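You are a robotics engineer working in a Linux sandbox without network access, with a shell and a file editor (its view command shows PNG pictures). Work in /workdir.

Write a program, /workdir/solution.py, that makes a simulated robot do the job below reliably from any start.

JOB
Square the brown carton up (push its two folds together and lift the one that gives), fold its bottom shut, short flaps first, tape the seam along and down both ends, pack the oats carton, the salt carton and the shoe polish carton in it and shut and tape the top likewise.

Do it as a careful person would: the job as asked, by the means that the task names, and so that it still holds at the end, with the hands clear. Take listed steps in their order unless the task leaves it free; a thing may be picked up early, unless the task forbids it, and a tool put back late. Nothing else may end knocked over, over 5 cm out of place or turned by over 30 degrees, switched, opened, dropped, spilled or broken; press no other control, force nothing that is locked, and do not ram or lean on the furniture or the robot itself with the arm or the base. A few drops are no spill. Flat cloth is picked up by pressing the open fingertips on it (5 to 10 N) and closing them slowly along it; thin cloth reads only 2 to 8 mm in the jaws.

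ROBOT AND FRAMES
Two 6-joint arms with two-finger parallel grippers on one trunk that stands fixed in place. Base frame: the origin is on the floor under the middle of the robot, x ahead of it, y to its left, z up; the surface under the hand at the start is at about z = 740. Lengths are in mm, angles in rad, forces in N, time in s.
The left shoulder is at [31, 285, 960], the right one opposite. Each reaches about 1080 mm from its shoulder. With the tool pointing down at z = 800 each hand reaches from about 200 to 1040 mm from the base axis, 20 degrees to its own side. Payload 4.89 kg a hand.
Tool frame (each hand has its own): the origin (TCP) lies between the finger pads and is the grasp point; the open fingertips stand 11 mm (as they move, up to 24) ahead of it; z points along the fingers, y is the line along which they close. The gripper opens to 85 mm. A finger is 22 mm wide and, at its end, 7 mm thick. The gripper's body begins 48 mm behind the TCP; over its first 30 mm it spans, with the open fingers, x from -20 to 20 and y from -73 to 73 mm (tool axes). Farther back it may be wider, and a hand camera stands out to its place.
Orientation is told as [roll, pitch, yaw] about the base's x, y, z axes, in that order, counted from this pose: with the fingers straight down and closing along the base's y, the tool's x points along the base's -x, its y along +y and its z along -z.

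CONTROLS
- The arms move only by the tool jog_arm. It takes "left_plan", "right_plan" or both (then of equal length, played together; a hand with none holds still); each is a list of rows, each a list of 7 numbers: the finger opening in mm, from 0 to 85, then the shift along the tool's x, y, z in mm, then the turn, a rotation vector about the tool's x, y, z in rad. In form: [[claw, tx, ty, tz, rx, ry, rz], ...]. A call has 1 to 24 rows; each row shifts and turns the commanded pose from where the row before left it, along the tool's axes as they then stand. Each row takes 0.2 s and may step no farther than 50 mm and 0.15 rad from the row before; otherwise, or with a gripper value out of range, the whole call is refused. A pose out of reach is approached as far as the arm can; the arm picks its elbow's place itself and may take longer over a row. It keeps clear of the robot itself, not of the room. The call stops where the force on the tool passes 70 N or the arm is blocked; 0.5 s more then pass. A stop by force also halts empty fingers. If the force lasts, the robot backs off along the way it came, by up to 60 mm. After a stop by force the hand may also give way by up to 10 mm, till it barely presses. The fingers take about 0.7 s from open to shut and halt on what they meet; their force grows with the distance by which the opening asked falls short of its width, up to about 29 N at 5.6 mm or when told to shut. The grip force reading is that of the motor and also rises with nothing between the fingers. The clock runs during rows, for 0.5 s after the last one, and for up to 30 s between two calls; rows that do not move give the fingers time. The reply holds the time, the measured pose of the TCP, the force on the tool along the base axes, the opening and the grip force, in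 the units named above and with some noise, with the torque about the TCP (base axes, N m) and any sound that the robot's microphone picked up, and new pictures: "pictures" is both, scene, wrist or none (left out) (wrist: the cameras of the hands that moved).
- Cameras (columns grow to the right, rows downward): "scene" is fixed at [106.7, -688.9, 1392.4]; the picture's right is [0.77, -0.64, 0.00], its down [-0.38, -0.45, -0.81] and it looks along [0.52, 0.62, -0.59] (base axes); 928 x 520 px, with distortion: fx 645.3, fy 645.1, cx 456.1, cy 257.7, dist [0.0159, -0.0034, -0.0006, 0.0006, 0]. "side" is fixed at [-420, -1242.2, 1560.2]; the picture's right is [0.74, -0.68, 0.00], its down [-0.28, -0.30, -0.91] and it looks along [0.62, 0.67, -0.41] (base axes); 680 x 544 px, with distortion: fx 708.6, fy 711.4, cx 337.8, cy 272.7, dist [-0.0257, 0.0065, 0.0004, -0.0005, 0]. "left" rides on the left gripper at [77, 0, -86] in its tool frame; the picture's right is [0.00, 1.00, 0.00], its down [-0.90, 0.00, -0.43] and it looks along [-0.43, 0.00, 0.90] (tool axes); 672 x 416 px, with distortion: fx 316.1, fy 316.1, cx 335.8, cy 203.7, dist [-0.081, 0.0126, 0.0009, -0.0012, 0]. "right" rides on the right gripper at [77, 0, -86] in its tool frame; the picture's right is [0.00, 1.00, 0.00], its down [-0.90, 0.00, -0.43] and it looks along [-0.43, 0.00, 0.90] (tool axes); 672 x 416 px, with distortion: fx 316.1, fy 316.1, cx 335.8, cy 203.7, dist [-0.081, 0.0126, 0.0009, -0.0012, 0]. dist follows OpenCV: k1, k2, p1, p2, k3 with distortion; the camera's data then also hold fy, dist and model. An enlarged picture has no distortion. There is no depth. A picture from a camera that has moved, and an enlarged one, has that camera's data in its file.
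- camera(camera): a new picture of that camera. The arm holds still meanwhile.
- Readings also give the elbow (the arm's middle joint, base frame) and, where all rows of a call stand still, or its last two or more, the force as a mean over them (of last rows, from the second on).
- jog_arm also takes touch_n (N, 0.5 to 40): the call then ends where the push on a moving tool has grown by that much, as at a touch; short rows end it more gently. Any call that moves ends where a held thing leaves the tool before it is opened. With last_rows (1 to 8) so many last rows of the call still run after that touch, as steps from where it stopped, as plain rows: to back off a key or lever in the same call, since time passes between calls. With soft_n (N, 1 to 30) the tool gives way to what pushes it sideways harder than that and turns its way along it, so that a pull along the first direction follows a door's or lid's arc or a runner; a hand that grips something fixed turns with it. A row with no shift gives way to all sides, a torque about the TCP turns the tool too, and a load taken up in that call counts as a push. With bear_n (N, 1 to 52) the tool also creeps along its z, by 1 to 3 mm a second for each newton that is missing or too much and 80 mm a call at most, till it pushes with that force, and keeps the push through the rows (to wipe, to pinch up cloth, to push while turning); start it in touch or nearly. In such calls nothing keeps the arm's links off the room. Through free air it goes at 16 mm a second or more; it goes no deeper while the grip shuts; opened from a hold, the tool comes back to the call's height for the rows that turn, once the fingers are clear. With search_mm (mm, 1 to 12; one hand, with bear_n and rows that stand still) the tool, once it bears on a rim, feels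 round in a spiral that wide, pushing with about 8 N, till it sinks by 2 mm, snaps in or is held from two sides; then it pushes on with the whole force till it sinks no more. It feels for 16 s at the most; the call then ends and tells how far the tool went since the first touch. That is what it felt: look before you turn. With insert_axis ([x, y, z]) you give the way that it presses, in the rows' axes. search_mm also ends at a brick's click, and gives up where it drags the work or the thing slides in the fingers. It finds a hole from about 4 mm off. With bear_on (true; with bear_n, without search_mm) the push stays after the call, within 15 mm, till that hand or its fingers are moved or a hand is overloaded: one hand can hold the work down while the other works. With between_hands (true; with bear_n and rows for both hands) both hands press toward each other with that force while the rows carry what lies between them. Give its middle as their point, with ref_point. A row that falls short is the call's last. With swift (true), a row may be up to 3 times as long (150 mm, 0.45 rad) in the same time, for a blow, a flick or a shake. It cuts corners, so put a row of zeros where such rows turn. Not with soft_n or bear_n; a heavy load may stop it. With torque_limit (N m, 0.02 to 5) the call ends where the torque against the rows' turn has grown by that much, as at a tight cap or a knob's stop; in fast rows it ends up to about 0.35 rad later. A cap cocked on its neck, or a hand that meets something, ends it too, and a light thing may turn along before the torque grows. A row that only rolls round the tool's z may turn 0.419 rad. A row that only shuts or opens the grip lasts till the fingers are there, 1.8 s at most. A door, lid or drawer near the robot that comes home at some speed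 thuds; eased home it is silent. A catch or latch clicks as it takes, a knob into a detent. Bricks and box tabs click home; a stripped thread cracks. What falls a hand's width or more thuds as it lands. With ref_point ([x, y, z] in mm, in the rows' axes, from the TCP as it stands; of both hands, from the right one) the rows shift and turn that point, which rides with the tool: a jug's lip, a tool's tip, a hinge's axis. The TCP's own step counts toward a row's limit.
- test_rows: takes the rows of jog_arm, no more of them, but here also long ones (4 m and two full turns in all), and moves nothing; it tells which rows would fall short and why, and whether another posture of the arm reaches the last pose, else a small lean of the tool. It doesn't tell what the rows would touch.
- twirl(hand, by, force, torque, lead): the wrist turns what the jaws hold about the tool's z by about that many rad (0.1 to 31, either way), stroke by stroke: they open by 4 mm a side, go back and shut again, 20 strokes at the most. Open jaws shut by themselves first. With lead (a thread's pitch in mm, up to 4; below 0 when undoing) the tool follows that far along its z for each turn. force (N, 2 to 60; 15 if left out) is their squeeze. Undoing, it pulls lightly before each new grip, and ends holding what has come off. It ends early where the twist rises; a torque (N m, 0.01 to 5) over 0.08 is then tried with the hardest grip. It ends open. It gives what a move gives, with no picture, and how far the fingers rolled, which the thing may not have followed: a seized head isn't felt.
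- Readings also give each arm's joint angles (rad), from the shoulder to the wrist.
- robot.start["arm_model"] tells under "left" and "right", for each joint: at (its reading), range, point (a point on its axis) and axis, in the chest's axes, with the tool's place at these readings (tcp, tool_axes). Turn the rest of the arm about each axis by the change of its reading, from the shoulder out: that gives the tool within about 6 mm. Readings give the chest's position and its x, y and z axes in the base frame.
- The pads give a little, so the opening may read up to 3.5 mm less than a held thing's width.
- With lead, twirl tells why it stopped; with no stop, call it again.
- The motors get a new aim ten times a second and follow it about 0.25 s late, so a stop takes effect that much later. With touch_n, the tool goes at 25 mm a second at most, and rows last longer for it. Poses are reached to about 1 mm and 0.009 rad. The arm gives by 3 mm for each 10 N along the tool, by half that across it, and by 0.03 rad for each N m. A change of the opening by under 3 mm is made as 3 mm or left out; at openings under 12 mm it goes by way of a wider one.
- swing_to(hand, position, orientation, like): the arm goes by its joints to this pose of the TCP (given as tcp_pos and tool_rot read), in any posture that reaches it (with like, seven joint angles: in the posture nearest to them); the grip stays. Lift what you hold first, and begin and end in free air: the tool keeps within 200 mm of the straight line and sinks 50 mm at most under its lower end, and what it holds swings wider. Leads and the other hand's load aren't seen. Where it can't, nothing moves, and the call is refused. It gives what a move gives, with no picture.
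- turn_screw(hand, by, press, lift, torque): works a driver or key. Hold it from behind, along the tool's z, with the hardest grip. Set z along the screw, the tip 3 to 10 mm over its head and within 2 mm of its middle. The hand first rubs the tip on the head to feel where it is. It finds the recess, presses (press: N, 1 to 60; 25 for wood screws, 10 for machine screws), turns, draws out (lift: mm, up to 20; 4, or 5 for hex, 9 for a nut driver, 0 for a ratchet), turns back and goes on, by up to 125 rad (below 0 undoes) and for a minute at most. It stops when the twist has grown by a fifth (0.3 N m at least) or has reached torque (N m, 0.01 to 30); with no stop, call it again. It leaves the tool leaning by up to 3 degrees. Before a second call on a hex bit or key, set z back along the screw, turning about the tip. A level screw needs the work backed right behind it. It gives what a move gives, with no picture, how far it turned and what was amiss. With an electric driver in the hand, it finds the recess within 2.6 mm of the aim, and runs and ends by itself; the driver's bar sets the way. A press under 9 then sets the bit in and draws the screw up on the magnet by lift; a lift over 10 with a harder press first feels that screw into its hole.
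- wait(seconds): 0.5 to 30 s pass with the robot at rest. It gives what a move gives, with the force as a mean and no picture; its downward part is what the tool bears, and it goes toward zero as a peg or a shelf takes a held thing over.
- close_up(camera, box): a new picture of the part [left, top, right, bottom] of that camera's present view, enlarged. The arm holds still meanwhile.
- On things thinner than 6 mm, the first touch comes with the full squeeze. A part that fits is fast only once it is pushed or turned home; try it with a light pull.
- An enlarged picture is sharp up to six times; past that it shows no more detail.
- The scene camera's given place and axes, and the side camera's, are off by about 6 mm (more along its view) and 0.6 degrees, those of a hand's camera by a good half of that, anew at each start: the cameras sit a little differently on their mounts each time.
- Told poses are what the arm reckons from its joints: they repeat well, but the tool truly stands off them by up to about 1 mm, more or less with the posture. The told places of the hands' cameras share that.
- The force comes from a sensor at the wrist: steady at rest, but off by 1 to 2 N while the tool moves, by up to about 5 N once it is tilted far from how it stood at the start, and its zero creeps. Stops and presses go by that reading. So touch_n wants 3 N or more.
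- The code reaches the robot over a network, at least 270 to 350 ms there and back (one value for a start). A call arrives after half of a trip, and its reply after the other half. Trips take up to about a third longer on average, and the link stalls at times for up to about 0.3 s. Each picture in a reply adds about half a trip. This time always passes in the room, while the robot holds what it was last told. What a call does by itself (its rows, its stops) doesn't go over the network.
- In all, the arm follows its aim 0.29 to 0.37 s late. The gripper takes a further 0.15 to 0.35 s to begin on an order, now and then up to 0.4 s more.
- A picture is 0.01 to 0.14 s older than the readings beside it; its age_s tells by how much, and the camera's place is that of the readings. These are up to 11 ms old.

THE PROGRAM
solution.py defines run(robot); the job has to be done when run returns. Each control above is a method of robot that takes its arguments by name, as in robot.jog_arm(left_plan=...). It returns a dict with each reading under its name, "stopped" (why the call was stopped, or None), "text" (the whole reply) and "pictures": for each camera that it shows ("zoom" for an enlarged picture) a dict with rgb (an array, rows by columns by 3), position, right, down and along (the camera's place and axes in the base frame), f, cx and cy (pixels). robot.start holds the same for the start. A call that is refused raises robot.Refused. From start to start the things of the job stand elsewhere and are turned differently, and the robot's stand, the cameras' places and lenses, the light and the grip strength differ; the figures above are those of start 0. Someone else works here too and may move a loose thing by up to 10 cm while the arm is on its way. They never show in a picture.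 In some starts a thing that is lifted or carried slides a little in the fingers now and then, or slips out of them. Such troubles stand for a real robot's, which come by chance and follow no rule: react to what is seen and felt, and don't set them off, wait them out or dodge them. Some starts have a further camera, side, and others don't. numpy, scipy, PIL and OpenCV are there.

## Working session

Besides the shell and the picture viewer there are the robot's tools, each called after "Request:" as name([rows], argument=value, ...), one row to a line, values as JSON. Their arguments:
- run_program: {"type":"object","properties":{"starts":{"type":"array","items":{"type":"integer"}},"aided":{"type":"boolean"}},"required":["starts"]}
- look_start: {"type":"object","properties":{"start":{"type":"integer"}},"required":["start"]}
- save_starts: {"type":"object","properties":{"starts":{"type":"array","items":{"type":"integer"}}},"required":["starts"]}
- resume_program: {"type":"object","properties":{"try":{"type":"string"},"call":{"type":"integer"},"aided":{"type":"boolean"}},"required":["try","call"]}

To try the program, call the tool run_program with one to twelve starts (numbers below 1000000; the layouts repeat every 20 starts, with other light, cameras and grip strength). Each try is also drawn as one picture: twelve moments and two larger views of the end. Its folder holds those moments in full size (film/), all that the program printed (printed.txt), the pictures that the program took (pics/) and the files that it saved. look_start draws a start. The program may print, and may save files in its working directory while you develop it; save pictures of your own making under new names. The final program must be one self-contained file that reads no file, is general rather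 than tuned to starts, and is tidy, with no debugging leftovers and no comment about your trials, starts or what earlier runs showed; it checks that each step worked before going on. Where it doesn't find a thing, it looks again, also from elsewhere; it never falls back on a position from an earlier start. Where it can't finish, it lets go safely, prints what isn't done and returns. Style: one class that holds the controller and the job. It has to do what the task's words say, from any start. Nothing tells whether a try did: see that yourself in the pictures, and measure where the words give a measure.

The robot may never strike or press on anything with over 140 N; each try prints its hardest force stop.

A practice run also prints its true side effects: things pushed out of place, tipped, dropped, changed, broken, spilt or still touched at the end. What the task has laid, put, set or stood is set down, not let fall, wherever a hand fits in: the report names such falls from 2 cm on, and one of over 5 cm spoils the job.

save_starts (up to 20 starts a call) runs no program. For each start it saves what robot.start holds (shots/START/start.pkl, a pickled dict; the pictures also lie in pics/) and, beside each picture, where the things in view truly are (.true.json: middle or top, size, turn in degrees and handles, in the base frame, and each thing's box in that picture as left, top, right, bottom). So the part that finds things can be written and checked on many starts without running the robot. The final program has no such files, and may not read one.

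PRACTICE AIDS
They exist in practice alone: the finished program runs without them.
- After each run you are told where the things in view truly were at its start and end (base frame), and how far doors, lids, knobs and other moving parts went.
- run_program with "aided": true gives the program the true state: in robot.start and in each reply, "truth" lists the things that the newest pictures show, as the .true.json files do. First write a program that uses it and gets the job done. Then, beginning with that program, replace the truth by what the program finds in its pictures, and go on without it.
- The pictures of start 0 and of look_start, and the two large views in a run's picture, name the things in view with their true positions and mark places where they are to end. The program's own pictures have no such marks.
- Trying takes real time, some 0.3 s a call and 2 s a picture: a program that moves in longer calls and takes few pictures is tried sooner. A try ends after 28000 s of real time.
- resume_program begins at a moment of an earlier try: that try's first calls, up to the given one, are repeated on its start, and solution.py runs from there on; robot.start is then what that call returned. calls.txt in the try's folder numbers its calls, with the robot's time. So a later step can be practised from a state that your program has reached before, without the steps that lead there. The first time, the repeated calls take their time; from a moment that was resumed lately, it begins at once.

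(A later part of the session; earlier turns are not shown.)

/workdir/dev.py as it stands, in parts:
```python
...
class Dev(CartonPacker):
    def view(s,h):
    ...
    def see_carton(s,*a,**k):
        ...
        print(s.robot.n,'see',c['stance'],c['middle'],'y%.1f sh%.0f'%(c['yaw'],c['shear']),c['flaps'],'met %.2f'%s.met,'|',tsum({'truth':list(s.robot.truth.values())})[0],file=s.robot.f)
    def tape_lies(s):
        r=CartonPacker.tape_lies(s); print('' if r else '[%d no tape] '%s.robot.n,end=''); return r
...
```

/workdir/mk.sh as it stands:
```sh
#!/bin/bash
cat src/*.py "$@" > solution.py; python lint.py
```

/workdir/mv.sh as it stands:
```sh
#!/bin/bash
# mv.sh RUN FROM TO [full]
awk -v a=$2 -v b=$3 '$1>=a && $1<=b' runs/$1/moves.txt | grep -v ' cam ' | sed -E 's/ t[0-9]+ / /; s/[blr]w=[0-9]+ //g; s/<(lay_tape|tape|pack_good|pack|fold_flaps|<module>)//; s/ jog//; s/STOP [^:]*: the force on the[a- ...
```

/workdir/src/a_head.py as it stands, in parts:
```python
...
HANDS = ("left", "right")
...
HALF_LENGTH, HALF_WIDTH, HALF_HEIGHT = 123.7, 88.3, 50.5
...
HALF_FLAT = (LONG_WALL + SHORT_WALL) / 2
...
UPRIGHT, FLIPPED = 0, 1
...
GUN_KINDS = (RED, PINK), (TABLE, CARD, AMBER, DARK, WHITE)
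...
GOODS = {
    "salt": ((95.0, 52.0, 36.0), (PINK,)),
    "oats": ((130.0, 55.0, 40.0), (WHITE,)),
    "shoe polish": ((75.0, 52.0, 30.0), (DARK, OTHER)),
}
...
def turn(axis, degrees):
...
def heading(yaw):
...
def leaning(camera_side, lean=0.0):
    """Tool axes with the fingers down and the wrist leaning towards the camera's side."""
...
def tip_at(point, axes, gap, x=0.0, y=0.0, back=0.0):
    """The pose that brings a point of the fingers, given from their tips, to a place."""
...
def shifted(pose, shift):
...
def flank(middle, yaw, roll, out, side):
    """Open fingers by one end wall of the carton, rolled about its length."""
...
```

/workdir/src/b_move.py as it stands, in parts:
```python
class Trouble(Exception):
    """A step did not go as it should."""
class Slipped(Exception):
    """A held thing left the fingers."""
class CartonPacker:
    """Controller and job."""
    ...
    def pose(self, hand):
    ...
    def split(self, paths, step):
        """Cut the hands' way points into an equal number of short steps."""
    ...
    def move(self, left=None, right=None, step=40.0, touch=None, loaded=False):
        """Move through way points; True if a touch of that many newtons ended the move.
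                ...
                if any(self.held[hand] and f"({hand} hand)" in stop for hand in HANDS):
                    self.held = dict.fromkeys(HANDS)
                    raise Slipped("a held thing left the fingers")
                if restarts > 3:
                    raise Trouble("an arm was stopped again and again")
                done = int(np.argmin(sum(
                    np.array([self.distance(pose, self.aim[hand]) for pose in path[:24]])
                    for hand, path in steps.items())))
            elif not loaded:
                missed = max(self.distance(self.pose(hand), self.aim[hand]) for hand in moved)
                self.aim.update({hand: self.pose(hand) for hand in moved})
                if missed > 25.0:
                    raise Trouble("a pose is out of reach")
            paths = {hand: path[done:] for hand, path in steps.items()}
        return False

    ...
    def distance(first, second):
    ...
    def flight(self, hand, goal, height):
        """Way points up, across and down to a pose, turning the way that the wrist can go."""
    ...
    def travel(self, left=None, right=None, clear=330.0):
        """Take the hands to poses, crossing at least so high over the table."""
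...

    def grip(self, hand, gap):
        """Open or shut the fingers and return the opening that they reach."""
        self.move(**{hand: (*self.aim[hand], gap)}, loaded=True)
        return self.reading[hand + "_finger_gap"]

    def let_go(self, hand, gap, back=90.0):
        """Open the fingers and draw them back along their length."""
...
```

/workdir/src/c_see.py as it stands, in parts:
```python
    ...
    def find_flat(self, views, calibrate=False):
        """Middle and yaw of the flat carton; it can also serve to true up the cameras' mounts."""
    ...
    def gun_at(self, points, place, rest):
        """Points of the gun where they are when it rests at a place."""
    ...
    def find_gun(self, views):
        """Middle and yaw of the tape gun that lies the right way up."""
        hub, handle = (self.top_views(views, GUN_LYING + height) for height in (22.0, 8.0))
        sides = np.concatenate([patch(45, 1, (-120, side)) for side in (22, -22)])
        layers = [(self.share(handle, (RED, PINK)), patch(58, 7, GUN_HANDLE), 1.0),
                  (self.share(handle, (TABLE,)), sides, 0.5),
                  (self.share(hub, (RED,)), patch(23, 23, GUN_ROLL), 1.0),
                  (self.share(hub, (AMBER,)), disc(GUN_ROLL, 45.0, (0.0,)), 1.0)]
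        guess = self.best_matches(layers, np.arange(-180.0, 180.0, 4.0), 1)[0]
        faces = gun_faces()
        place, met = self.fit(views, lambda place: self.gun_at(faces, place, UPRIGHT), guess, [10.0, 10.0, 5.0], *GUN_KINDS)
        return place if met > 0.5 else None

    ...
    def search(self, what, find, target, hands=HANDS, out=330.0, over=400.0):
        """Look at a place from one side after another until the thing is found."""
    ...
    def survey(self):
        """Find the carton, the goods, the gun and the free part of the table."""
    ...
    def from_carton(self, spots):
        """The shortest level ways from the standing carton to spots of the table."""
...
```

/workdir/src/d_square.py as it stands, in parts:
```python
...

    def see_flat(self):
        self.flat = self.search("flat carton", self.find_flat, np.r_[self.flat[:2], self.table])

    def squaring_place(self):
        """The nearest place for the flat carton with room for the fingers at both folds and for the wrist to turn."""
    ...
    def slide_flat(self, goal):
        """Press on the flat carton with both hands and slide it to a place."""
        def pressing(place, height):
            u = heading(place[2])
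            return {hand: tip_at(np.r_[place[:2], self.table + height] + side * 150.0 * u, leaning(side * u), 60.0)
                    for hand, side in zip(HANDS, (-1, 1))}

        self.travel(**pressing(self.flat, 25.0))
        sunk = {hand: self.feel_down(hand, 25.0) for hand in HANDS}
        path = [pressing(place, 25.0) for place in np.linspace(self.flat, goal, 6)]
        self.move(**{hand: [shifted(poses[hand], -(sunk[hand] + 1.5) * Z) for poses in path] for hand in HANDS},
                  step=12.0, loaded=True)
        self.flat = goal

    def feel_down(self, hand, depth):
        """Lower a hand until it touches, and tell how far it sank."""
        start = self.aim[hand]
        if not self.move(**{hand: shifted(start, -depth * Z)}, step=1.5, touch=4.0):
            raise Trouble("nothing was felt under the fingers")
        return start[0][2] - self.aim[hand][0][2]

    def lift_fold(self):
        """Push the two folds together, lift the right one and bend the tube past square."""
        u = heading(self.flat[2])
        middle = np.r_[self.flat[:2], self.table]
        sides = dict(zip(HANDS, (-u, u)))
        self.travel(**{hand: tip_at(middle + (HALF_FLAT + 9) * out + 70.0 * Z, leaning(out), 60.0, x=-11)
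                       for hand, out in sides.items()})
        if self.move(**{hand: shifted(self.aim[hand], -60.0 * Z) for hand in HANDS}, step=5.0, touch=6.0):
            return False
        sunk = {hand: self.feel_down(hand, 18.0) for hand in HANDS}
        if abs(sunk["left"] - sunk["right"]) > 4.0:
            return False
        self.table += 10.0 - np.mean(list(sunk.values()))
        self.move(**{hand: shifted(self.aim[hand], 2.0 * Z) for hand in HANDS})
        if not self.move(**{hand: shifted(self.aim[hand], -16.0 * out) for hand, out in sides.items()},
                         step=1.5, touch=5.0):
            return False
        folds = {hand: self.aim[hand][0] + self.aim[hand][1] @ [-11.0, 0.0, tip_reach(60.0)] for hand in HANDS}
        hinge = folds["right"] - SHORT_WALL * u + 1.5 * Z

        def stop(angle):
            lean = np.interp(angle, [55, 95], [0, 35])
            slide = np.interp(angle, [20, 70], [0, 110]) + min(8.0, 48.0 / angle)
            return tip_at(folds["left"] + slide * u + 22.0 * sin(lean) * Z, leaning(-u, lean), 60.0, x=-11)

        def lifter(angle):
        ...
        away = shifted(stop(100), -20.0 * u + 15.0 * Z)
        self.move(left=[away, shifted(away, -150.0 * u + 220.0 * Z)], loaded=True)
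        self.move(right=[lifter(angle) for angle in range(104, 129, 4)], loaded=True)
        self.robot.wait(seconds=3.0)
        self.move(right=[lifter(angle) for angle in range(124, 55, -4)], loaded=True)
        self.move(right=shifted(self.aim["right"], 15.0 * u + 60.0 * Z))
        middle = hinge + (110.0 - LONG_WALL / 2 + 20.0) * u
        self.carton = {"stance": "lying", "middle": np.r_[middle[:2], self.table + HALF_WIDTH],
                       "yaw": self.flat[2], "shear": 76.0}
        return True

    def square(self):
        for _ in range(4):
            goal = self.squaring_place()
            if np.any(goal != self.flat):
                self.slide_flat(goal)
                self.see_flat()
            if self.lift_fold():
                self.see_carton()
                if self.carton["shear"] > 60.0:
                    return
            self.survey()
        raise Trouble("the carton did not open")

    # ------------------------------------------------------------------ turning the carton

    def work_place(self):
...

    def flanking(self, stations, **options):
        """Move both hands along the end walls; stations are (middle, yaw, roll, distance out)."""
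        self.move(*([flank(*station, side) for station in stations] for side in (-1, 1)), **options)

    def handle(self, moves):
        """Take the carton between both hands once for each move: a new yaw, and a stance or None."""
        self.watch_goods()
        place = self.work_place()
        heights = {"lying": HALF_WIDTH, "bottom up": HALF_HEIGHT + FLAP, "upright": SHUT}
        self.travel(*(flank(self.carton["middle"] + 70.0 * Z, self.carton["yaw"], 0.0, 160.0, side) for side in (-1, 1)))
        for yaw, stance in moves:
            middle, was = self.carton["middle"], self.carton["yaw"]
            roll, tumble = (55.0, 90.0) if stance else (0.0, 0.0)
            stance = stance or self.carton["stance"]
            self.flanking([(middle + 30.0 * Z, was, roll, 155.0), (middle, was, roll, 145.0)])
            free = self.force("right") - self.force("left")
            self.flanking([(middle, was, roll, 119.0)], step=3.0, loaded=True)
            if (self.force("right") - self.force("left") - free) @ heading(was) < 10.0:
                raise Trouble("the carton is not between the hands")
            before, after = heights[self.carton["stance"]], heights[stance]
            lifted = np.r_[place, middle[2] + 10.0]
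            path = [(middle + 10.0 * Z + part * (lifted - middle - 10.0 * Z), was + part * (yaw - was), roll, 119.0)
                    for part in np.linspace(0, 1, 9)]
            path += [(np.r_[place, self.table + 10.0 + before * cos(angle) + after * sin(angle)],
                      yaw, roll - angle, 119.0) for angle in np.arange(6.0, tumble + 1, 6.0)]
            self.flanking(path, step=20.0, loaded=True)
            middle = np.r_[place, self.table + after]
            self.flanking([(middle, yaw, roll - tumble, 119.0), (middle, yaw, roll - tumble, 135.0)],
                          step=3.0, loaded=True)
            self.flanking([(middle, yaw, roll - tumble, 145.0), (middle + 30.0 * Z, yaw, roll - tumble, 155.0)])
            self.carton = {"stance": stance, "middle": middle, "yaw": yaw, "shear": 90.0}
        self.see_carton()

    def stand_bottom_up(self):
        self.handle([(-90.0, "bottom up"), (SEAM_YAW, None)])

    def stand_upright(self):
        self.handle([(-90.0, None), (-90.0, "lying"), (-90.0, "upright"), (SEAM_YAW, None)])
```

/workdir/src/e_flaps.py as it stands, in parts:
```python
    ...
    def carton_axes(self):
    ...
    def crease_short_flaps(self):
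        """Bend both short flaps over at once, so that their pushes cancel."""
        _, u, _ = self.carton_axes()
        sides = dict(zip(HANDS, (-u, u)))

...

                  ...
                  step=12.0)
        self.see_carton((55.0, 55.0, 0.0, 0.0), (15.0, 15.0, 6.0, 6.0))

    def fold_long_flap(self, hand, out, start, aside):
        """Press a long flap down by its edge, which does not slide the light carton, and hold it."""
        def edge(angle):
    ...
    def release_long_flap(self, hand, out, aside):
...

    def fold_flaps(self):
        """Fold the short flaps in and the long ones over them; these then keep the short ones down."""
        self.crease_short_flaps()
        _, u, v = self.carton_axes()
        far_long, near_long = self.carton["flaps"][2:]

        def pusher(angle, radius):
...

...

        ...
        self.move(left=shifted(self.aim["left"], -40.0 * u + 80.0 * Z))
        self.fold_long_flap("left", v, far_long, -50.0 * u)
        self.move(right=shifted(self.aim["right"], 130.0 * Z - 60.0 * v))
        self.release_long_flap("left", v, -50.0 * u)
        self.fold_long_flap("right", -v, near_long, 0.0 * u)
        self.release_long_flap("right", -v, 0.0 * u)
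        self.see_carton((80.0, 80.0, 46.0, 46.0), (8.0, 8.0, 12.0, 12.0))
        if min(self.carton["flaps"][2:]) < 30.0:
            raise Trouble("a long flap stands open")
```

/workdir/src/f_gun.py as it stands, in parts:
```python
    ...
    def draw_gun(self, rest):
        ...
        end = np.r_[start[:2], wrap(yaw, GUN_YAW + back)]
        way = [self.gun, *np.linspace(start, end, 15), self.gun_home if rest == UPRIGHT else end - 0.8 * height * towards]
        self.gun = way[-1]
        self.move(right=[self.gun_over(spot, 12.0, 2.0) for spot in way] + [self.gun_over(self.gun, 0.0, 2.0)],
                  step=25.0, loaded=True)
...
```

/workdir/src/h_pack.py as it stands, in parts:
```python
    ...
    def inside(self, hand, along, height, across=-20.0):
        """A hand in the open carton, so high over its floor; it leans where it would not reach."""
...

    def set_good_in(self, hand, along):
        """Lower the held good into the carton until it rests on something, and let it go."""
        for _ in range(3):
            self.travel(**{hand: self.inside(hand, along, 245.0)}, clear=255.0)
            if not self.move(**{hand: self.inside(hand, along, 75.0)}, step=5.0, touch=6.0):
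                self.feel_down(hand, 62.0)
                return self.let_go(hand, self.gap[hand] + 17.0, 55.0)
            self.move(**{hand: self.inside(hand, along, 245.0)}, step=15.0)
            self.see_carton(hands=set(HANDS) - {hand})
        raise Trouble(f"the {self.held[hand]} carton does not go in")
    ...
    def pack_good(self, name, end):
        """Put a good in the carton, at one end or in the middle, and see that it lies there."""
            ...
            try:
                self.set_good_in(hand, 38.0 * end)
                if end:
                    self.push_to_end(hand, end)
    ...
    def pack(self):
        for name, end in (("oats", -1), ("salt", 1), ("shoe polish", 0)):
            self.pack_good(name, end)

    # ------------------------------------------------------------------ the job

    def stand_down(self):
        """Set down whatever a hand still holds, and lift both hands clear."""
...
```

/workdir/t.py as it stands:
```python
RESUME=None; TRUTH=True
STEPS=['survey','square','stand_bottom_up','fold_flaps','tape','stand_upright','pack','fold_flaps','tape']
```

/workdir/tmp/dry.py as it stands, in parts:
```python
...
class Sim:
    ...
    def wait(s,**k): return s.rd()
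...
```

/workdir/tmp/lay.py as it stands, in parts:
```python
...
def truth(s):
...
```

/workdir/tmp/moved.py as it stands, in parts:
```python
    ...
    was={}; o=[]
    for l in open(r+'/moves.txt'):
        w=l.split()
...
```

View /workdir/tmp/m.png

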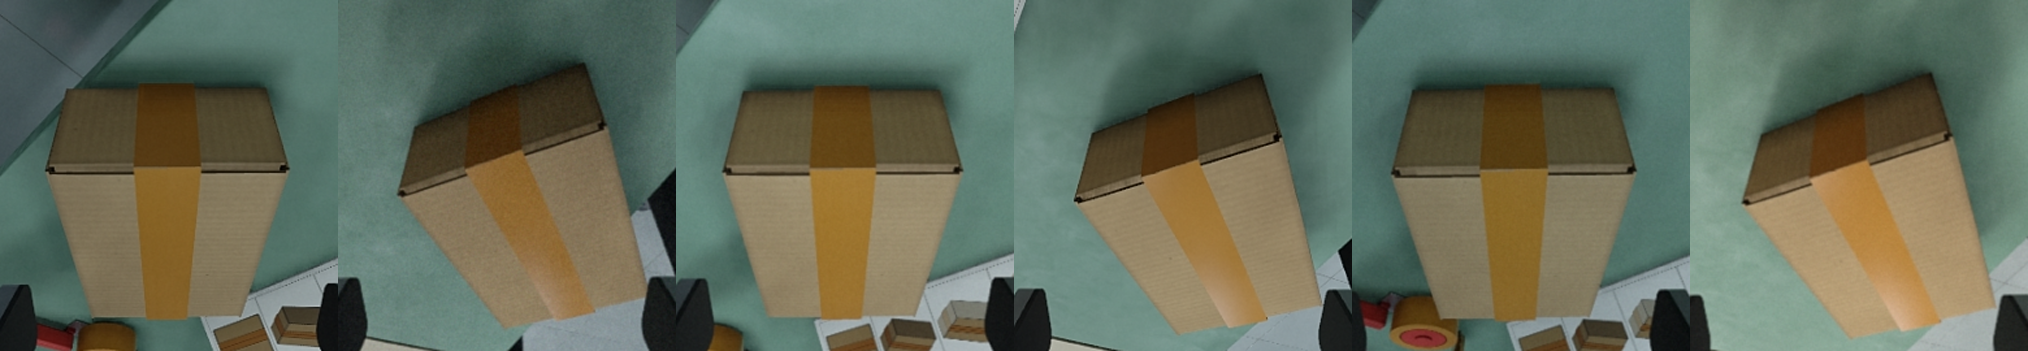

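View /workdir/runs/055_start135/film.png

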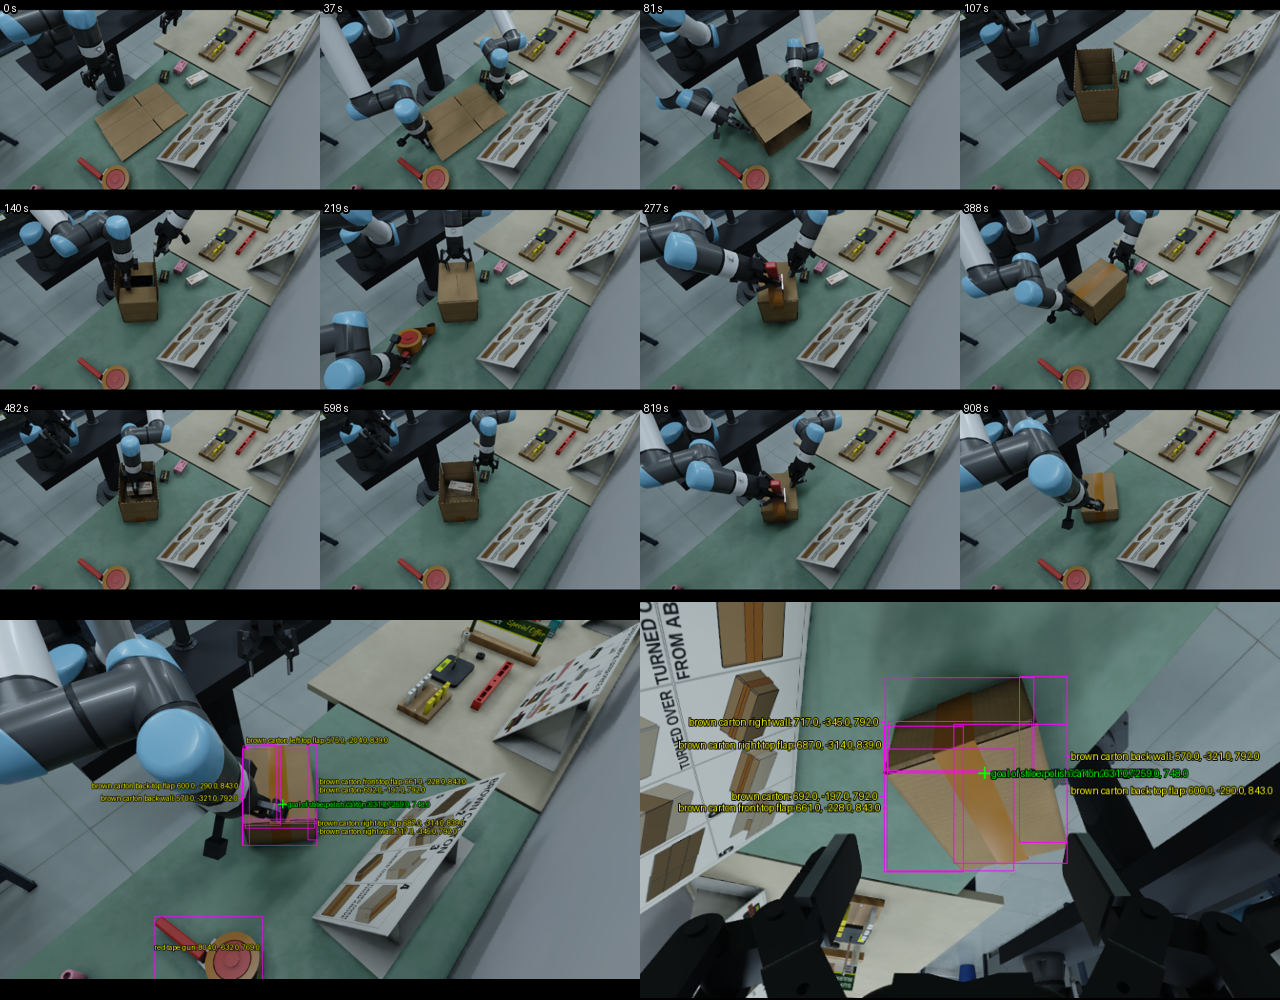

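```bash
cd /workdir && cat tmp/moved.py | head -30; grep -l "left the tool\|left the" runs/04[2-9]*/moves.txt runs/055*/moves.txt | tr '\n' ' '; echo; for r in runs/04[6-9]*/ runs/055*/; do grep -H "STOP.*held\|STOP.*left the" $r/moves.txt | cut -c1-170; done | sed 's/runs\///; s/\/moves.txt//' | head -30; cat tmp/t_drops.py
```

```text
"""list jumps of things while no hand holds/pushes them"""
import re,sys,numpy as np
for r in sys.argv[1:]:
    was={}; o=[]
    for l in open(r+'/moves.txt'):
        w=l.split()
        if w[1]=='see': continue
        it=[(m[1],m[2]) for m in re.finditer(r'@(\w+) ?\[([^]]*)\]',l)]+[('c',m[1]) for m in re.finditer(r' c\[([^]]*)\]',l)]
        for n,q in it:
            q=np.array(q.split(),float)
            if n in was and np.linalg.norm(q[:2]-was[n][:2])>12:
                busy={'c':('handle','lift_fold','slide_flat'),'red':('swing_gun','lay_tape','roll','press','carry','put_gun'),}.get(n,('pack_good',))
                if not any(b in w[2] for b in busy): o.append('%s %s %s %s->%s'%(w[0],w[2],n,was[n][:4].astype(int),q[:4].astype(int)))
            was[n]=q
    print(r[-3:],'; '.join(o))
runs/042_start105/moves.txt runs/042_start108/moves.txt runs/042_start109/moves.txt runs/042_start110/moves.txt runs/042_start111/moves.txt runs/042_start113/moves.txt runs/042_start114/moves.txt runs/043_start108/moves.txt runs/046_start120/moves.txt runs/046_start121/moves.txt runs/046_start122/moves.txt runs/046_start123/moves.txt runs/046_start124/moves.txt runs/046_start125/moves.txt runs/046_start126/moves.txt runs/046_start127/moves.txt runs/047_start120/moves.txt runs/047_start121/moves.txt runs/047_start128/moves.txt runs/047_start129/moves.txt runs/047_start130/moves.txt runs/047_start131/moves.txt runs/047_start132/moves.txt runs/048_start121/moves.txt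 runs/049_start122/moves.txt runs/049_start126/moves.txt runs/049_start135/moves.txt runs/049_start136/moves.txt runs/049_start137/moves.txt runs/049_start138/moves.txt runs/055_start120/moves.txt runs/055_start123/moves.txt runs/055_start127/moves.txt runs/055_start130/moves.txt runs/055_start135/moves.txt runs/055_start139/moves.txt 
046_start120/:99 jog lay_tape<tape | l[ 500 -195  976] F[-0.9 -0.7 -1.3] g0/31 STOP row 4 (left hand): the held thing left the tool c[ 541.5 -249.5  876. ]
046_start121/:108 jog lay_tape<tape | l[ 577 -176  976] F[ 0.1 -0.6  0.7] g0/34 STOP row 4 (left hand): the held thing left the tool c[ 616. -232.  876.] y
046_start122/:86 jog put_gun_back<tape | r[ 651 -534  855] F[ 1.6 -0.7  0.8] g0/19 STOP row 10 (right hand): the held thing left the to c[ 602. -179.  876.
046_start122/:142 jog lay_tape<tape | l[ 561 -126  976] F[-0.6 -0.4  0.9] g0/16 STOP row 3 (left hand): the held thing left the tool c[ 603. -179.  876.] y
046_start122/:170 jog put_gun_back<tape | r[ 640 -459  887] F[-0.7 -0.3  0.4] g0/19 STOP row 19 (right hand): the held thing left the to c[ 605.5 -180.   8
046_start123/:93 jog put_gun_back<tape | r[ 547 -553  856] F[-0.5  0.2  0. ] g0/26 STOP row 18 (right hand): the held thing left the to c[ 597.5 -180.   87
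046_start123/:94 jog leave_flaps<tape | l[ 547 -133 1014] F[-1.5  0.2 -1. ] g85/0 STOP row 4 (left hand): the held thing left the tool c[ 597.5 -180.   876
046_start123/:142 jog leave_flaps<tape | l[ 548 -132 1015] F[-1.7 -0.2 -1.3] g85/0 STOP row 4 (left hand): the held thing left the tool c[ 597.5 -180.5  87
046_start123/:175 jog leave_flaps<tape | l[ 548 -134 1015] F[-1.4  0.  -1.3] g85/0 STOP row 4 (left hand): the held thing left the tool c[ 597.5 -179.5  87
046_start123/:218 jog lay_tape<tape | l[ 555 -123  976] F[-2.  -0.3 -1. ] g0/20 STOP row 4 (left hand): the held thing left the tool c[ 598. -179.  876.] y
046_start123/:336 jog travel<set_good_in | l[659  -5 996] F[-0.1 -0.1  0. ] g47/0 STOP row 12 (left hand): the held thing left the too c[ 599.5 -180.   793
046_start123/:399 jog tape<<module> | r[ 666 -512  857] F[-0.5 -0.5 -0.1] g0/29 STOP row 6 (right hand): the held thing left the too c[ 600.5 -178.   792. 
046_start123/:400 jog leave_flaps<tape | l[ 551 -131  931] F[-1.8 -0.6 -0.9] g85/0 STOP row 4 (left hand): the held thing left the tool c[ 600. -178.  792.
046_start123/:458 jog lay_tape<tape | l[ 558 -121  892] F[-1.8 -0.7  0. ] g0/28 STOP row 4 (left hand): the held thing left the tool c[ 600.5 -178.   792. 
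046_start124/:110 jog lay_tape<tape | l[ 560 -124  976] F[ 0.4 -0.2 -0.2] g0/16 STOP row 4 (left hand): the held thing left the tool c[ 599.  -180.5  876. 
046_start124/:301 jog lay_tape<tape | l[ 560 -124  892] F[ 0.1 -1.2  0.5] g0/17 STOP row 4 (left hand): the held thing left the tool c[ 598.5 -180.5  792. 
046_start125/:91 jog leave_flaps<tape | l[ 561 -133 1016] F[ 0.5 -0.2  0.1] g85/0 STOP row 4 (left hand): the held thing left the tool c[ 608.  -181.5  876
046_start125/:138 jog lay_tape<tape | l[ 568 -124  977] F[-0.3 -0.4  0.4] g0/30 STOP row 4 (left hand): the held thing left the tool c[ 607.  -181.5  876. 
046_start125/:315 jog leave_flaps<tape | l[ 564 -134  926] F[-0.7 -1.1  1.4] g85/0 STOP row 4 (left hand): the held thing left the tool c[ 610.5 -180.5  79
046_start125/:362 jog lay_tape<tape | l[ 568 -126  892] F[-0.9 -1.2  1.2] g6/2 STOP row 3 (left hand): the held thing left the tool c[ 610.5 -180.5  792. ]
046_start126/:92 jog leave_flaps<tape | l[ 554 -141 1016] F[ 0.4 -0.1 -0.8] g85/0 STOP row 4 (left hand): the held thing left the tool c[ 600. -189.  876.]
046_start126/:125 jog leave_flaps<tape | l[ 555 -141 1012] F[ 0.7 -0.5 -0.2] g85/0 STOP row 4 (left hand): the held thing left the tool c[ 600. -189.  876.
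046_start126/:158 jog leave_flaps<tape | l[ 554 -140 1016] F[ 0.4 -0.5  0.1] g85/0 STOP row 4 (left hand): the held thing left the tool c[ 614. -167.  876.
046_start126/:181 jog tape<<module> | r[ 628 -497  849] F[ 0.2  0.6 -2. ] g0/30 STOP row 11 (right hand): the held thing left the to c[ 614.  -166.5  876. 
046_start126/:182 jog leave_flaps<tape | l[ 556 -132 1012] F[ 0.4 -0.5 -0.9] g85/0 STOP row 4 (left hand): the held thing left the tool c[ 615. -166.  876.
046_start126/:230 jog leave_flaps<tape | l[ 555 -130 1021] F[ 0.4 -1.1 -0.8] g85/0 STOP row 5 (left hand): the held thing left the tool c[ 615. -166.  876.
046_start126/:263 jog leave_flaps<tape | l[ 556 -132 1011] F[ 0.  -0.6 -0.5] g85/0 STOP row 4 (left hand): the held thing left the tool c[ 615. -166.  876.
046_start127/:89 jog leave_flaps<tape | l[ 552 -131 1005] F[ 0.2 -0.7 -0.2] g85/0 STOP row 5 (left hand): the held thing left the tool c[ 599.  -179.5  876
046_start127/:122 jog leave_flaps<tape | l[ 551 -132 1001] F[ 0.4 -0.7 -0.3] g85/0 STOP row 4 (left hand): the held thing left the tool c[ 599.  -180.5  87
046_start127/:153 jog leave_flaps<tape | l[ 552 -132 1011] F[ 0.3 -0.8 -0.4] g85/0 STOP row 4 (left hand): the held thing left the tool c[ 600.  -179.5  87
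TRUTH=True
def tg(p):
    t=p.robot.truth['red tape gun']; return '%s y%d t%d'%(np.int32(t['centre']),t['yaw'],t['tilt'])
def drops(p):
    for k in KS:
        p.take_gun()
        w=p.gun_way()+[p.roller_at(HALF_LENGTH+45,-52,-35)]
        try: p.move(right=w[:len(w)-k],step=30.)
        except Slipped: print('real slip')
        p.held['right']=None; p.grip('right',85); p.robot.wait(seconds=1); print('\n',p.robot.n,'drop',k,end=' ')
        p.recover_gun(); print(p.robot.n,tg(p),end=' ')
_sg=Dev.see_gun
def see_gun(s):
    r=_sg(s); print('(%d see %d %s | %s)'%(s.robot.n,r,np.int32(s.gun),tg(s)),end=' '); return r
Dev.see_gun=see_gun
STEPS=[drops]
```

```bash
cd /workdir && for r in runs/04[6-9]*/ runs/055*/; do grep -H "set_good_in.*STOP.*the held" $r/moves.txt | cut -c1-120; done | sed 's/runs\///; s/\/moves.txt//'; grep -H "STOP.*the held" runs/042*/moves.txt | grep -v "lay_tape\|leave" | cut -c1-130; ./mv.sh 046_start123 333 345 | cut -c1-190; for r in 055_start120 055_start130; do grep -n "@salt" runs/$r/moves.txt | sed -E 's/\|.*@salt/ @salt/' | cut -c1-80 | head -4; done
```

```text
046_start123/:336 jog travel<set_good_in | l[659  -5 996] F[-0.1 -0.1  0. ] g47/0 STOP row 12 (left hand)
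049_start122/:195 jog travel<set_good_in | l[623 174 995] F[0.4 0.9 0.1] g47/0 STOP row 8 (left hand): th
runs/042_start105/moves.txt:73 jog swing_gun<tape | r[ 664 -532  975] F[ 0.5  2.4 -0.2] g0/17 STOP row 6 (right hand): the held th
runs/042_start109/moves.txt:153 jog swing_gun<tape | r[ 676 -501 1059] F[ 1.8  1.7 -0.9] g0/31 STOP row 9 (right hand): the held t
runs/042_start111/moves.txt:217 jog travel<pack_good | l[592 247 985] F[ 0.7  0.5 -0.3] g48/0 STOP row 9 (left hand): the held thi
runs/042_start113/moves.txt:141 jog swing_gun<put_gun_back | r[ 675 -643  990] F[ 2.7  0.1 -1.1] g0/28 STOP row 17 (right hand): t
333 grip<take_good | l[692 79 768] F[-0.5 -0.2 0.5] g52/17 c[599.5 -180. 793. ] y-45.0 
334 travel<look | r[441 -337 1157] F[-0.5 -0.2 -0.7] g85/0 c[599.5 -180. 793. ] y-45.0 
335 see upright [599.7 -178. 793.4] y-44.4 sh90 [0.9 0.5 2.6 -2.2] met 0.96 | c[599.5 -180. 793. ] y-45.0 
336 travel<set_good_in | l[659 -5 996] F[-0.1 -0.1 0. ] g47/0 STOP row 12 (left hand): the held thing left the too c[599.5 -180. 793. ] y-45.0 heard=thud @shoe[651 25 755
337 travel<look_inside | l[586 -192 1009] F[-0.2 -0.1 0.2] g85/0 c[599.5 -180. 793. ] y-45.0 
339 travel<look | l[638 15 1020] F[-0.5 -0.5 0.8] g85/0 c[599.5 -180. 793. ] y-45.0 
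341 travel<take_good | l[664 20 888] F[-0.6 -0.1 0.7] g71/0 c[599.5 -180. 793. ] y-45.0 
343 take_good | l[667 20 797] F[-0.5 -0.2 0.4] g71/0 c[599.5 -180. 793. ] y-45.0 
344 take_good | l[666 19 768] F[-0.4 -0.1 0.7] g71/0 c[599.5 -180. 793. ] y-45.0 
345 grip<take_good | l[666 19 768] F[-0.8 0. 3.1] g52/16 c[599.5 -180. 793. ] y-45.0 
1:1 jog travel<look  @salt[ 513  136  758 -109    0] @shoe[421  36 755 -93   0]
209:201 jog travel<set_good_in  @salt[ 539 -139  986  111    3]
210:202 jog travel<set_good_in  @salt[ 568 -286  984   45    4]
211:203 jog set_good_in<pack_good  @salt[ 569 -285  864   45    1]
1:1 jog travel<look  @salt[546  59 758 -14   0] @shoe[420 172 755 -84   0]
215:207 jog travel<set_good_in  @salt[ 592 -213  984 -135    1]
216:208 jog set_good_in<pack_good  @salt[ 592 -213  866 -135    1]
217:209 jog set_good_in<pack_good  @salt[ 590 -213  812 -135    1]
```

```bash
cd /workdir && python - <<'E'
import re
def sub(f,a,b):
    s=open(f).read(); assert s.count(a)==1,(f,a,s.count(a)); open(f,'w').write(s.replace(a,b))
sub('src/b_move.py','''            elif not loaded:
                missed = max(self.distance(self.pose(hand), self.aim[hand]) for hand in moved)
                self.aim.update({hand: self.pose(hand) for hand in moved})
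                if missed > 25.0:
''','''            else:
                missed = max(self.distance(self.pose(hand), self.aim[hand]) for hand in moved) > 25.0
                if missed or not loaded:
                    self.aim.update({hand: self.pose(hand) for hand in moved})
                if missed:
''')
# feel_down belongs with the moves
s=open('src/d_square.py').read()
fd=s[s.index('    def feel_down'):s.index('    def lift_fold')]
open('src/d_square.py','w').write(s.replace(fd,''))
sub('src/b_move.py','    def grip(self, hand, gap):',fd+'    def grip(self, hand, gap):')
s=open('src/d_square.py').read()
a=s.index('    def lift_fold'); b=s.index('        folds = {hand')
s=s[:a]+'''    def reach_folds(self):
        """Bring a hand's fingers against each fold of the flat carton, just over the table."""
        u = heading(self.flat[2])
        middle = np.r_[self.flat[:2], self.table]
        sides = dict(zip(HANDS, (-u, u)))
        self.travel(**{hand: tip_at(middle + (HALF_FLAT + 9) * out + 70.0 * Z, leaning(out), 60.0, x=-11)
                       for hand, out in sides.items()})
        seen = self.find_flat([self.view(hand) for hand in HANDS])
        if seen is not None and np.linalg.norm(seen - self.flat) > 12.0:
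            raise Trouble("the flat carton has been moved")
        if self.move(**{hand: shifted(self.aim[hand], -60.0 * Z) for hand in HANDS}, step=5.0, touch=6.0):
            raise Trouble("something lies under the fingers")
        sunk = [self.feel_down(hand, 18.0) for hand in HANDS]
        if np.ptp(sunk) > 4.0:
            raise Trouble("something lies under the fingers")
        self.table += 10.0 - np.mean(sunk)
        self.move(**{hand: shifted(self.aim[hand], 2.0 * Z) for hand in HANDS})
        if not self.move(**{hand: shifted(self.aim[hand], -16.0 * out) for hand, out in sides.items()},
                         step=1.5, touch=5.0):
            raise Trouble("the folds were not felt")

    def lift_fold(self):
        """Push the two folds together, lift the right one and bend the tube past square."""
        u = heading(self.flat[2])
'''+s[b:]
open('src/d_square.py','w').write(s)
sub('src/d_square.py','''                       "yaw": self.flat[2], "shear": 76.0}
        return True
''','''                       "yaw": self.flat[2], "shear": 76.0}
''')
s=open('src/d_square.py').read()
a=s.index('    def square(self)'); b=s.index('    # ------------------------------------------------------------------ turning')
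s=s[:a]+'''    def square(self):
        for _ in range(4):
            with suppress(Trouble):
                goal = self.squaring_place()
                if np.any(goal != self.flat):
                    self.slide_flat(goal)
                self.reach_folds()
                self.lift_fold()
                self.see_carton()
                if self.carton["shear"] > 60.0:
                    return
            self.survey()
        raise Trouble("the carton did not open")

'''+s[b:]
s=s.replace('''    def see_flat(self):
        self.flat = self.search("flat carton", self.find_flat, np.r_[self.flat[:2], self.table])

''','')
s=s.replace('''                  step=12.0, loaded=True)
        self.flat = goal
''','''                  step=12.0, loaded=True)
        self.flat = self.search("flat carton", self.find_flat, np.r_[goal[:2], self.table])
        if np.linalg.norm(self.flat - goal) > 25.0:
            raise Trouble("the flat carton did not slide along")
''')
open('src/d_square.py','w').write(s)

sub('src/d_square.py','''    def flanking(self''','''    def attempt(self, step, *arguments):
        """Do a step on the squared carton; where it fails, lift the hands, look again and try anew."""
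        for _ in range(2):
            with suppress(Trouble):
                return step(*arguments)
            self.stand_down()
            self.see_carton(self.carton["flaps"], (15.0,) * 4)
        return step(*arguments)

    def flanking(self''')
sub('src/d_square.py','''        """Take the carton between both hands once for each move: a new yaw, and a stance or None."""''',
 '''        """Take the carton between both hands for each move, a new yaw and a stance or None, and tick it off."""''')
sub('src/d_square.py','''        self.travel(*(flank(self.carton["middle"] + 70.0 * Z, self.carton["yaw"], 0.0, 160.0, side) for side in (-1, 1)))
        for yaw, stance in moves:
            middle, was = self.carton["middle"], self.carton["yaw"]
''','''        above = self.carton["middle"] + 70.0 * Z
        self.travel(*(flank(above, self.carton["yaw"], 0.0, 160.0, side) for side in (-1, 1)))
        while moves:
            (yaw, stance), middle, was = moves[0], self.carton["middle"], self.carton["yaw"]
''')
sub('src/d_square.py','''            self.carton = {"stance": stance, "middle": middle, "yaw": yaw, "shear": 90.0}
''','''            flaps = np.zeros(4) if tumble else self.carton["flaps"]
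            self.carton = {"stance": stance, "middle": middle, "yaw": yaw, "shear": 90.0, "flaps": flaps}
            moves.pop(0)
''')
sub('src/d_square.py','self.handle([(-90.0, "bottom up")','self.attempt(self.handle, [(-90.0, "bottom up")')
sub('src/d_square.py','self.handle([(-90.0, None)','self.attempt(self.handle, [(-90.0, None)')

sub('src/e_flaps.py','''        self.see_carton((55.0, 55.0, 0.0, 0.0), (15.0, 15.0, 6.0, 6.0))
''','''        self.see_carton((55.0, 55.0, 0.0, 0.0), (15.0, 15.0, 6.0, 6.0))
        if min(self.carton["flaps"][:2]) < 30.0:
            raise Trouble("a short flap stands open")
''')
sub('src/e_flaps.py','''    def fold_flaps(self):
        """Fold the short flaps in and the long ones over them; these then keep the short ones down."""
        self.crease_short_flaps()
        _, u, v = self.carton_axes()
        far_long, near_long = self.carton["flaps"][2:]
''','''    def fold_far_flap(self):
        """Hold both short flaps shut and fold a long one over them; it then keeps them down."""
        _, u, v = self.carton_axes()
        far, near = self.carton["flaps"][2:]
''')
sub('src/e_flaps.py','v, far_long,','v, far,')
sub('src/e_flaps.py','''        self.fold_long_flap("right", -v, near_long, 0.0 * u)
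        self.release_long_flap("right", -v, 0.0 * u)
        self.see_carton((80.0, 80.0, 46.0, 46.0), (8.0, 8.0, 12.0, 12.0))
        if min(self.carton["flaps"][2:]) < 30.0:
            raise Trouble("a long flap stands open")
''','''        self.see_carton((80.0, 80.0, 46.0, near), (8.0, 8.0, 12.0, 6.0))
        if self.carton["flaps"][2] < 30.0:
            raise Trouble("a long flap stands open")

    def fold_near_flap(self):
        _, u, v = self.carton_axes()
        self.fold_long_flap("right", -v, self.carton["flaps"][3], 0.0 * u)
        self.release_long_flap("right", -v, 0.0 * u)
        self.see_carton((80.0, 80.0, 46.0, 46.0), (8.0, 8.0, 12.0, 12.0))
        if self.carton["flaps"][3] < 30.0:
            raise Trouble("a long flap stands open")

    def fold_flaps(self):
        for step in (self.crease_short_flaps, self.fold_far_flap, self.fold_near_flap):
            self.attempt(step)
''')
sub('src/h_pack.py','''    def set_good_in(self, hand, along):
        """Lower the held good into the carton until it rests on something, and let it go."""
        for _ in range(3):
            self.travel(**{hand: self.inside(hand, along, 245.0)}, clear=255.0)
            if not self.move(**{hand: self.inside(hand, along, 75.0)}, step=5.0, touch=6.0):
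                self.feel_down(hand, 62.0)
                return self.let_go(hand, self.gap[hand] + 17.0, 55.0)
            self.move(**{hand: self.inside(hand, along, 245.0)}, step=15.0)
''','''    def set_good_in(self, hand, wanted):
        """Lower the held good in until it rests, and let it go; gives the end at which there was room for it."""
        for end in (wanted, wanted, 1, -1, 0):
            above = self.inside(hand, 38.0 * end, 245.0)
            self.travel(**{hand: above}, clear=255.0)
            if not self.move(**{hand: self.inside(hand, 38.0 * end, 75.0)}, step=5.0, touch=6.0):
                self.feel_down(hand, 62.0)
                self.let_go(hand, self.gap[hand] + 17.0, 55.0)
                return end
            self.move(**{hand: above}, step=15.0)
''')
sub('src/h_pack.py','''                self.set_good_in(hand, 38.0 * end)
''','''                end = self.set_good_in(hand, end)
''')
sub('src/h_pack.py','''            self.pack_good(name, end)
''','''            self.pack_good(name, end)
        self.see_carton()
''')
sub('dev.py','''    def tape_lies(s):''','''    def find_flat(s,v,calibrate=False):
        r=CartonPacker.find_flat(s,v,calibrate)
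        if not calibrate: print('%d see flat'%s.robot.n,r,s.flat,'met %.2f'%s.met,file=s.robot.f)
        return r
    def tape_lies(s):''')
E
./mk.sh dev.py t.py; awk 'length>120{print FILENAME": "FNR": "length}' src/*.py; grep -h "see " runs/055_start135/moves.txt | cut -c1-110 | head -8
```

```text
src/c_see.py: 235: 124
src/f_gun.py: 107: 122
26 see lying [ 695.9 -366.   828.8] y-102.4 sh75 [ 0.3 -0.4  3.4 -3. ] met 0.78 | c[ 692.5 -366.   826. ] y-10
42 see bottom up [ 632.7 -259.8  877. ] y-43.9 sh89 [ 1.3  0.6  1.3 -0.5] met 0.93 | c[ 629.5 -261.   876. ] y
48 see bottom up [ 635.2 -261.1  877. ] y-44.3 sh88 [48.7 46.6  1.5 -0.4] met 0.84 | c[ 630.5 -262.5  876. ] y
65 see bottom up [ 633.8 -262.5  877. ] y-45.0 sh89 [74.9 86.4 43.5 44.8] met 0.84 | c[ 630. -263.  876.] y-45
67 see bottom up [ 633.1 -262.5  877. ] y-45.3 sh89 [74.1 86.  42.7 43.8] met 0.84 | c[ 630. -263.  876.] y-45
170 see upright [ 635.9 -257.8  793. ] y-44.8 sh89 [ 1.4 -0.1  1.6  0.4] met 0.93 | c[ 630.5 -259.5  793. ] y-
172 see upright [ 636.  -257.1  793. ] y-44.4 sh90 [ 0.5  0.6  4.4 -3.6] met 0.94 | c[ 630.5 -259.5  793. ] y-
197 see upright [ 633.4 -255.5  793. ] y-44.8 sh90 [ 0.8  0.8  3.4 -2.6] met 0.94 | c[ 629. -257.  793.] y-45.
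```

```bash
cd /workdir && python - <<'E'
def sub(f,a,b):
    s=open(f).read(); assert s.count(a)==1,(f,a,s.count(a)); open(f,'w').write(s.replace(a,b))
sub('src/c_see.py','''self.gun_at(faces, place, UPRIGHT), guess, [10.0, 10.0, 5.0], *GUN_KINDS)''','''self.gun_at(faces, place, UPRIGHT), guess,
                              [10.0, 10.0, 5.0], *GUN_KINDS)''')
sub('src/f_gun.py','''        way = [self.gun, *np.linspace(start, end, 15), self.gun_home if rest == UPRIGHT else end - 0.8 * height * towards]
        self.gun = way[-1]
''','''        goal = self.gun_home if rest == UPRIGHT else end - 0.8 * height * towards
        way, self.gun = [self.gun, *np.linspace(start, end, 15), goal], goal
''')
E
cat > tmp/t_gdrop.py <<'E'
TRUTH=True
DONE=set()
def tg(p,n):
    t=p.robot.truth.get(n+' carton'); m,u,v=p.carton_axes()
    if not t: return '?'
    c=np.array(t['centre'],float); return '%s u%d v%d z%d t%d'%(n[:4],(c-m)@u,(c-m)@v,c[2]-740,t['tilt'])
_sgi=Dev.set_good_in
def set_good_in(s,hand,end):
    name=s.held[hand]
    if name in WHICH and name not in DONE:
        DONE.add(name)
        rng=np.random.default_rng(int(abs(s.reading[hand+'_tcp_pos'][0])*10)+SEED); off=rng.uniform(*RANGE)
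        path=s.split({hand:s.flight(hand,s.inside(hand,38.*end,245.),s.table+255)},10.)[hand]
        k=next((i for i,q in enumerate(path) if q[0][2]>s.table+240 and (np.linalg.norm(s.from_carton(q[0])) if np.linalg.norm(s.from_carton(q[0]))>0 else -min(np.array([HALF_LENGTH,HALF_WIDTH])-abs((q[0]-s.carton['middle'])@turn(Z,s.carton['yaw']))[:2]))<off),len(path)-1)
        s.move(**{hand:path[:k+1][::-4][::-1]},step=48.); s.held[hand]=None; s.grip(hand,85); s.robot.wait(seconds=1); s.view(hand)
        print('\n',s.robot.n,'drop off %d'%off,tg(s,name),end=' ')
        raise Slipped('test')
    return _sgi(s,hand,end)
Dev.set_good_in=set_good_in
def rep(p): print('\n',' | '.join(tg(p,n) for n in GOODS))
STEPS=['pack',rep,'fold_flaps']
E
(cat tmp/t_gdrop.py; echo "WHICH=list(GOODS); SEED=0; RANGE=(-25,25); RESUME=['055_start135/state170','055_start139/state168','055_start123/state171','055_start130/state171','055_start120/state166','055_start127/state164']") > t.py; ./mk.sh dev.py t.py
```

```text
(no output)
```

Request:
resume_program(try="055_start135", call=170, aided=true)

```text
start 135: the program ran to its end; ended at 669 s after 93 calls; force stops 0; side effects: order salt was dropped, not set down; salt carton was let fall 20 cm into its place; picture: runs/056_start135/film.png
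truly, at the start (base frame, mm): brown carton middle [720.0, -241.0, 742.0], turned -102.0 degrees; oats carton middle [786.0, 69.0, 760.0], turned 71.0 degrees; brown carton inside top [676.0, -231.0, 828.0], turned -102.0 degrees; salt carton middle [654.0, 86.0, 758.0], turned -80.0 degrees; shoe polish carton middle [624.0, -35.0, 755.0], turned 119.0 degrees; brown carton back bottom flap middle [592.0, -387.0, 752.0], turned to 0.0 degrees (shut 90.0, open 0.0); brown carton right bottom flap middle [588.0, -422.0, 745.0], turned to -0.0 degrees (shut 90.0, open 0.0); brown carton back wall middle [684.0, -407.0, 752.0], turned to 178.0 degrees (shut 90.0, open 0.0); brown carton right wall middle [676.0, -441.0, 745.0], turned to 2.0 degrees (shut 90.0, open 0.0); brown carton back top flap middle [775.0, -427.0, 752.0], turned to 0.0 degrees (shut 90.0, open 0.0); brown carton right top flap middle [764.0, -460.0, 745.0], turned to -0.0 degrees (shut 90.0, open 0.0); brown carton front bottom flap middle [628.0, -221.0, 742.0], turned to 0.0 degrees (shut 90.0, open 0.0); eight tile middle [690.0, 310.0, 777.0], turned -90.0 degrees; brown carton left bottom flap middle [640.0, -187.0, 749.0], turned to 0.0 degrees (shut 90.0, open 0.0); brown carton left wall middle [728.0, -207.0, 749.0], turned to 2.0 degrees (shut 90.0, open 0.0); seven tile middle [760.0, 310.0, 777.0], turned -90.0 degrees
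truly, at the end (base frame, mm): brown carton middle [689.0, -197.0, 792.0], turned -45.0 degrees; oats carton middle [577.0, -199.0, 767.0], turned -148.0 degrees; brown carton inside top [628.0, -259.0, 748.0], turned -45.0 degrees; salt carton middle [645.0, -90.0, 773.0], turned 148.0 degrees; shoe polish carton middle [610.0, -7.0, 755.0], turned 118.0 degrees; brown carton front top flap middle [689.0, -197.0, 886.0], turned to 1.1 degrees (shut 90.0, open 0.0); brown carton left top flap middle [542.0, -173.0, 883.0], turned to -0.0 degrees (shut 90.0, open 0.0); brown carton back top flap middle [569.0, -320.0, 887.0], turned to 1.1 degrees (shut 90.0, open 0.0); brown carton right top flap middle [716.0, -344.0, 883.0], turned to -0.0 degrees (shut 90.0, open 0.0); brown carton left wall middle [542.0, -173.0, 793.0], turned to 89.7 degrees (shut 90.0, open 0.0); brown carton back wall middle [568.0, -321.0, 793.0], turned to 90.3 degrees (shut 90.0, open 0.0); brown carton front bottom flap middle [659.0, -228.0, 742.0], turned to 89.9 degrees (shut 90.0, open 0.0); brown carton left bottom flap middle [572.0, -204.0, 746.0], turned to 89.7 degrees (shut 90.0, open 0.0); brown carton right wall middle [715.0, -344.0, 793.0], turned to 89.7 degrees (shut 90.0, open 0.0); brown carton right bottom flap middle [684.0, -314.0, 746.0], turned to 89.7 degrees (shut 90.0, open 0.0); brown carton back bottom flap middle [598.0, -290.0, 742.0], turned to 89.8 degrees (shut 90.0, open 0.0)
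truly, parts that move: brown carton back bottom flap turns from 90 (shut) to 0 (open) degrees: 0 at the start, 0 to 90.3 on the way, 89.8 at the end; brown carton right bottom flap turns from 90 (shut) to 0 (open) degrees: -0 at the start, -0 to 95.8 on the way, 89.7 at the end; brown carton back wall turns from 90 (shut) to 0 (open) degrees: 178 at the start, 50.5 to 178 on the way, 90.3 at the end; brown carton right wall turns from 90 (shut) to 0 (open) degrees: 2 at the start, 2 to 129.5 on the way, 89.7 at the end; brown carton back top flap turns from 90 (shut) to 0 (open) degrees: 0 at the start, -0.4 to 1.2 on the way, 1.1 at the end; brown carton right top flap turns from 90 (shut) to 0 (open) degrees: -0 at the start, -0 to -0 on the way, -0 at the end; brown carton front bottom flap turns from 90 (shut) to 0 (open) degrees: 0 at the start, -0.9 to 90.3 on the way, 89.9 at the end; brown carton left bottom flap turns from 90 (shut) to 0 (open) degrees: 0 at the start, 0 to 97.3 on the way, 89.7 at the end

 185 drop off 6 oats u-41 v218 z20 t180 [185 set_good_in<pack_good: test] 
 227 drop off 20 salt u-107 v129 z33 t160 [227 set_good_in<pack_good: test] [235 aside] [241 aside] [247 aside] [253 aside] [263 search<see_good: the salt carton was not found] FAILED ['pack', 'pack_good', 'take_good', 'see_good', 'search']
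```

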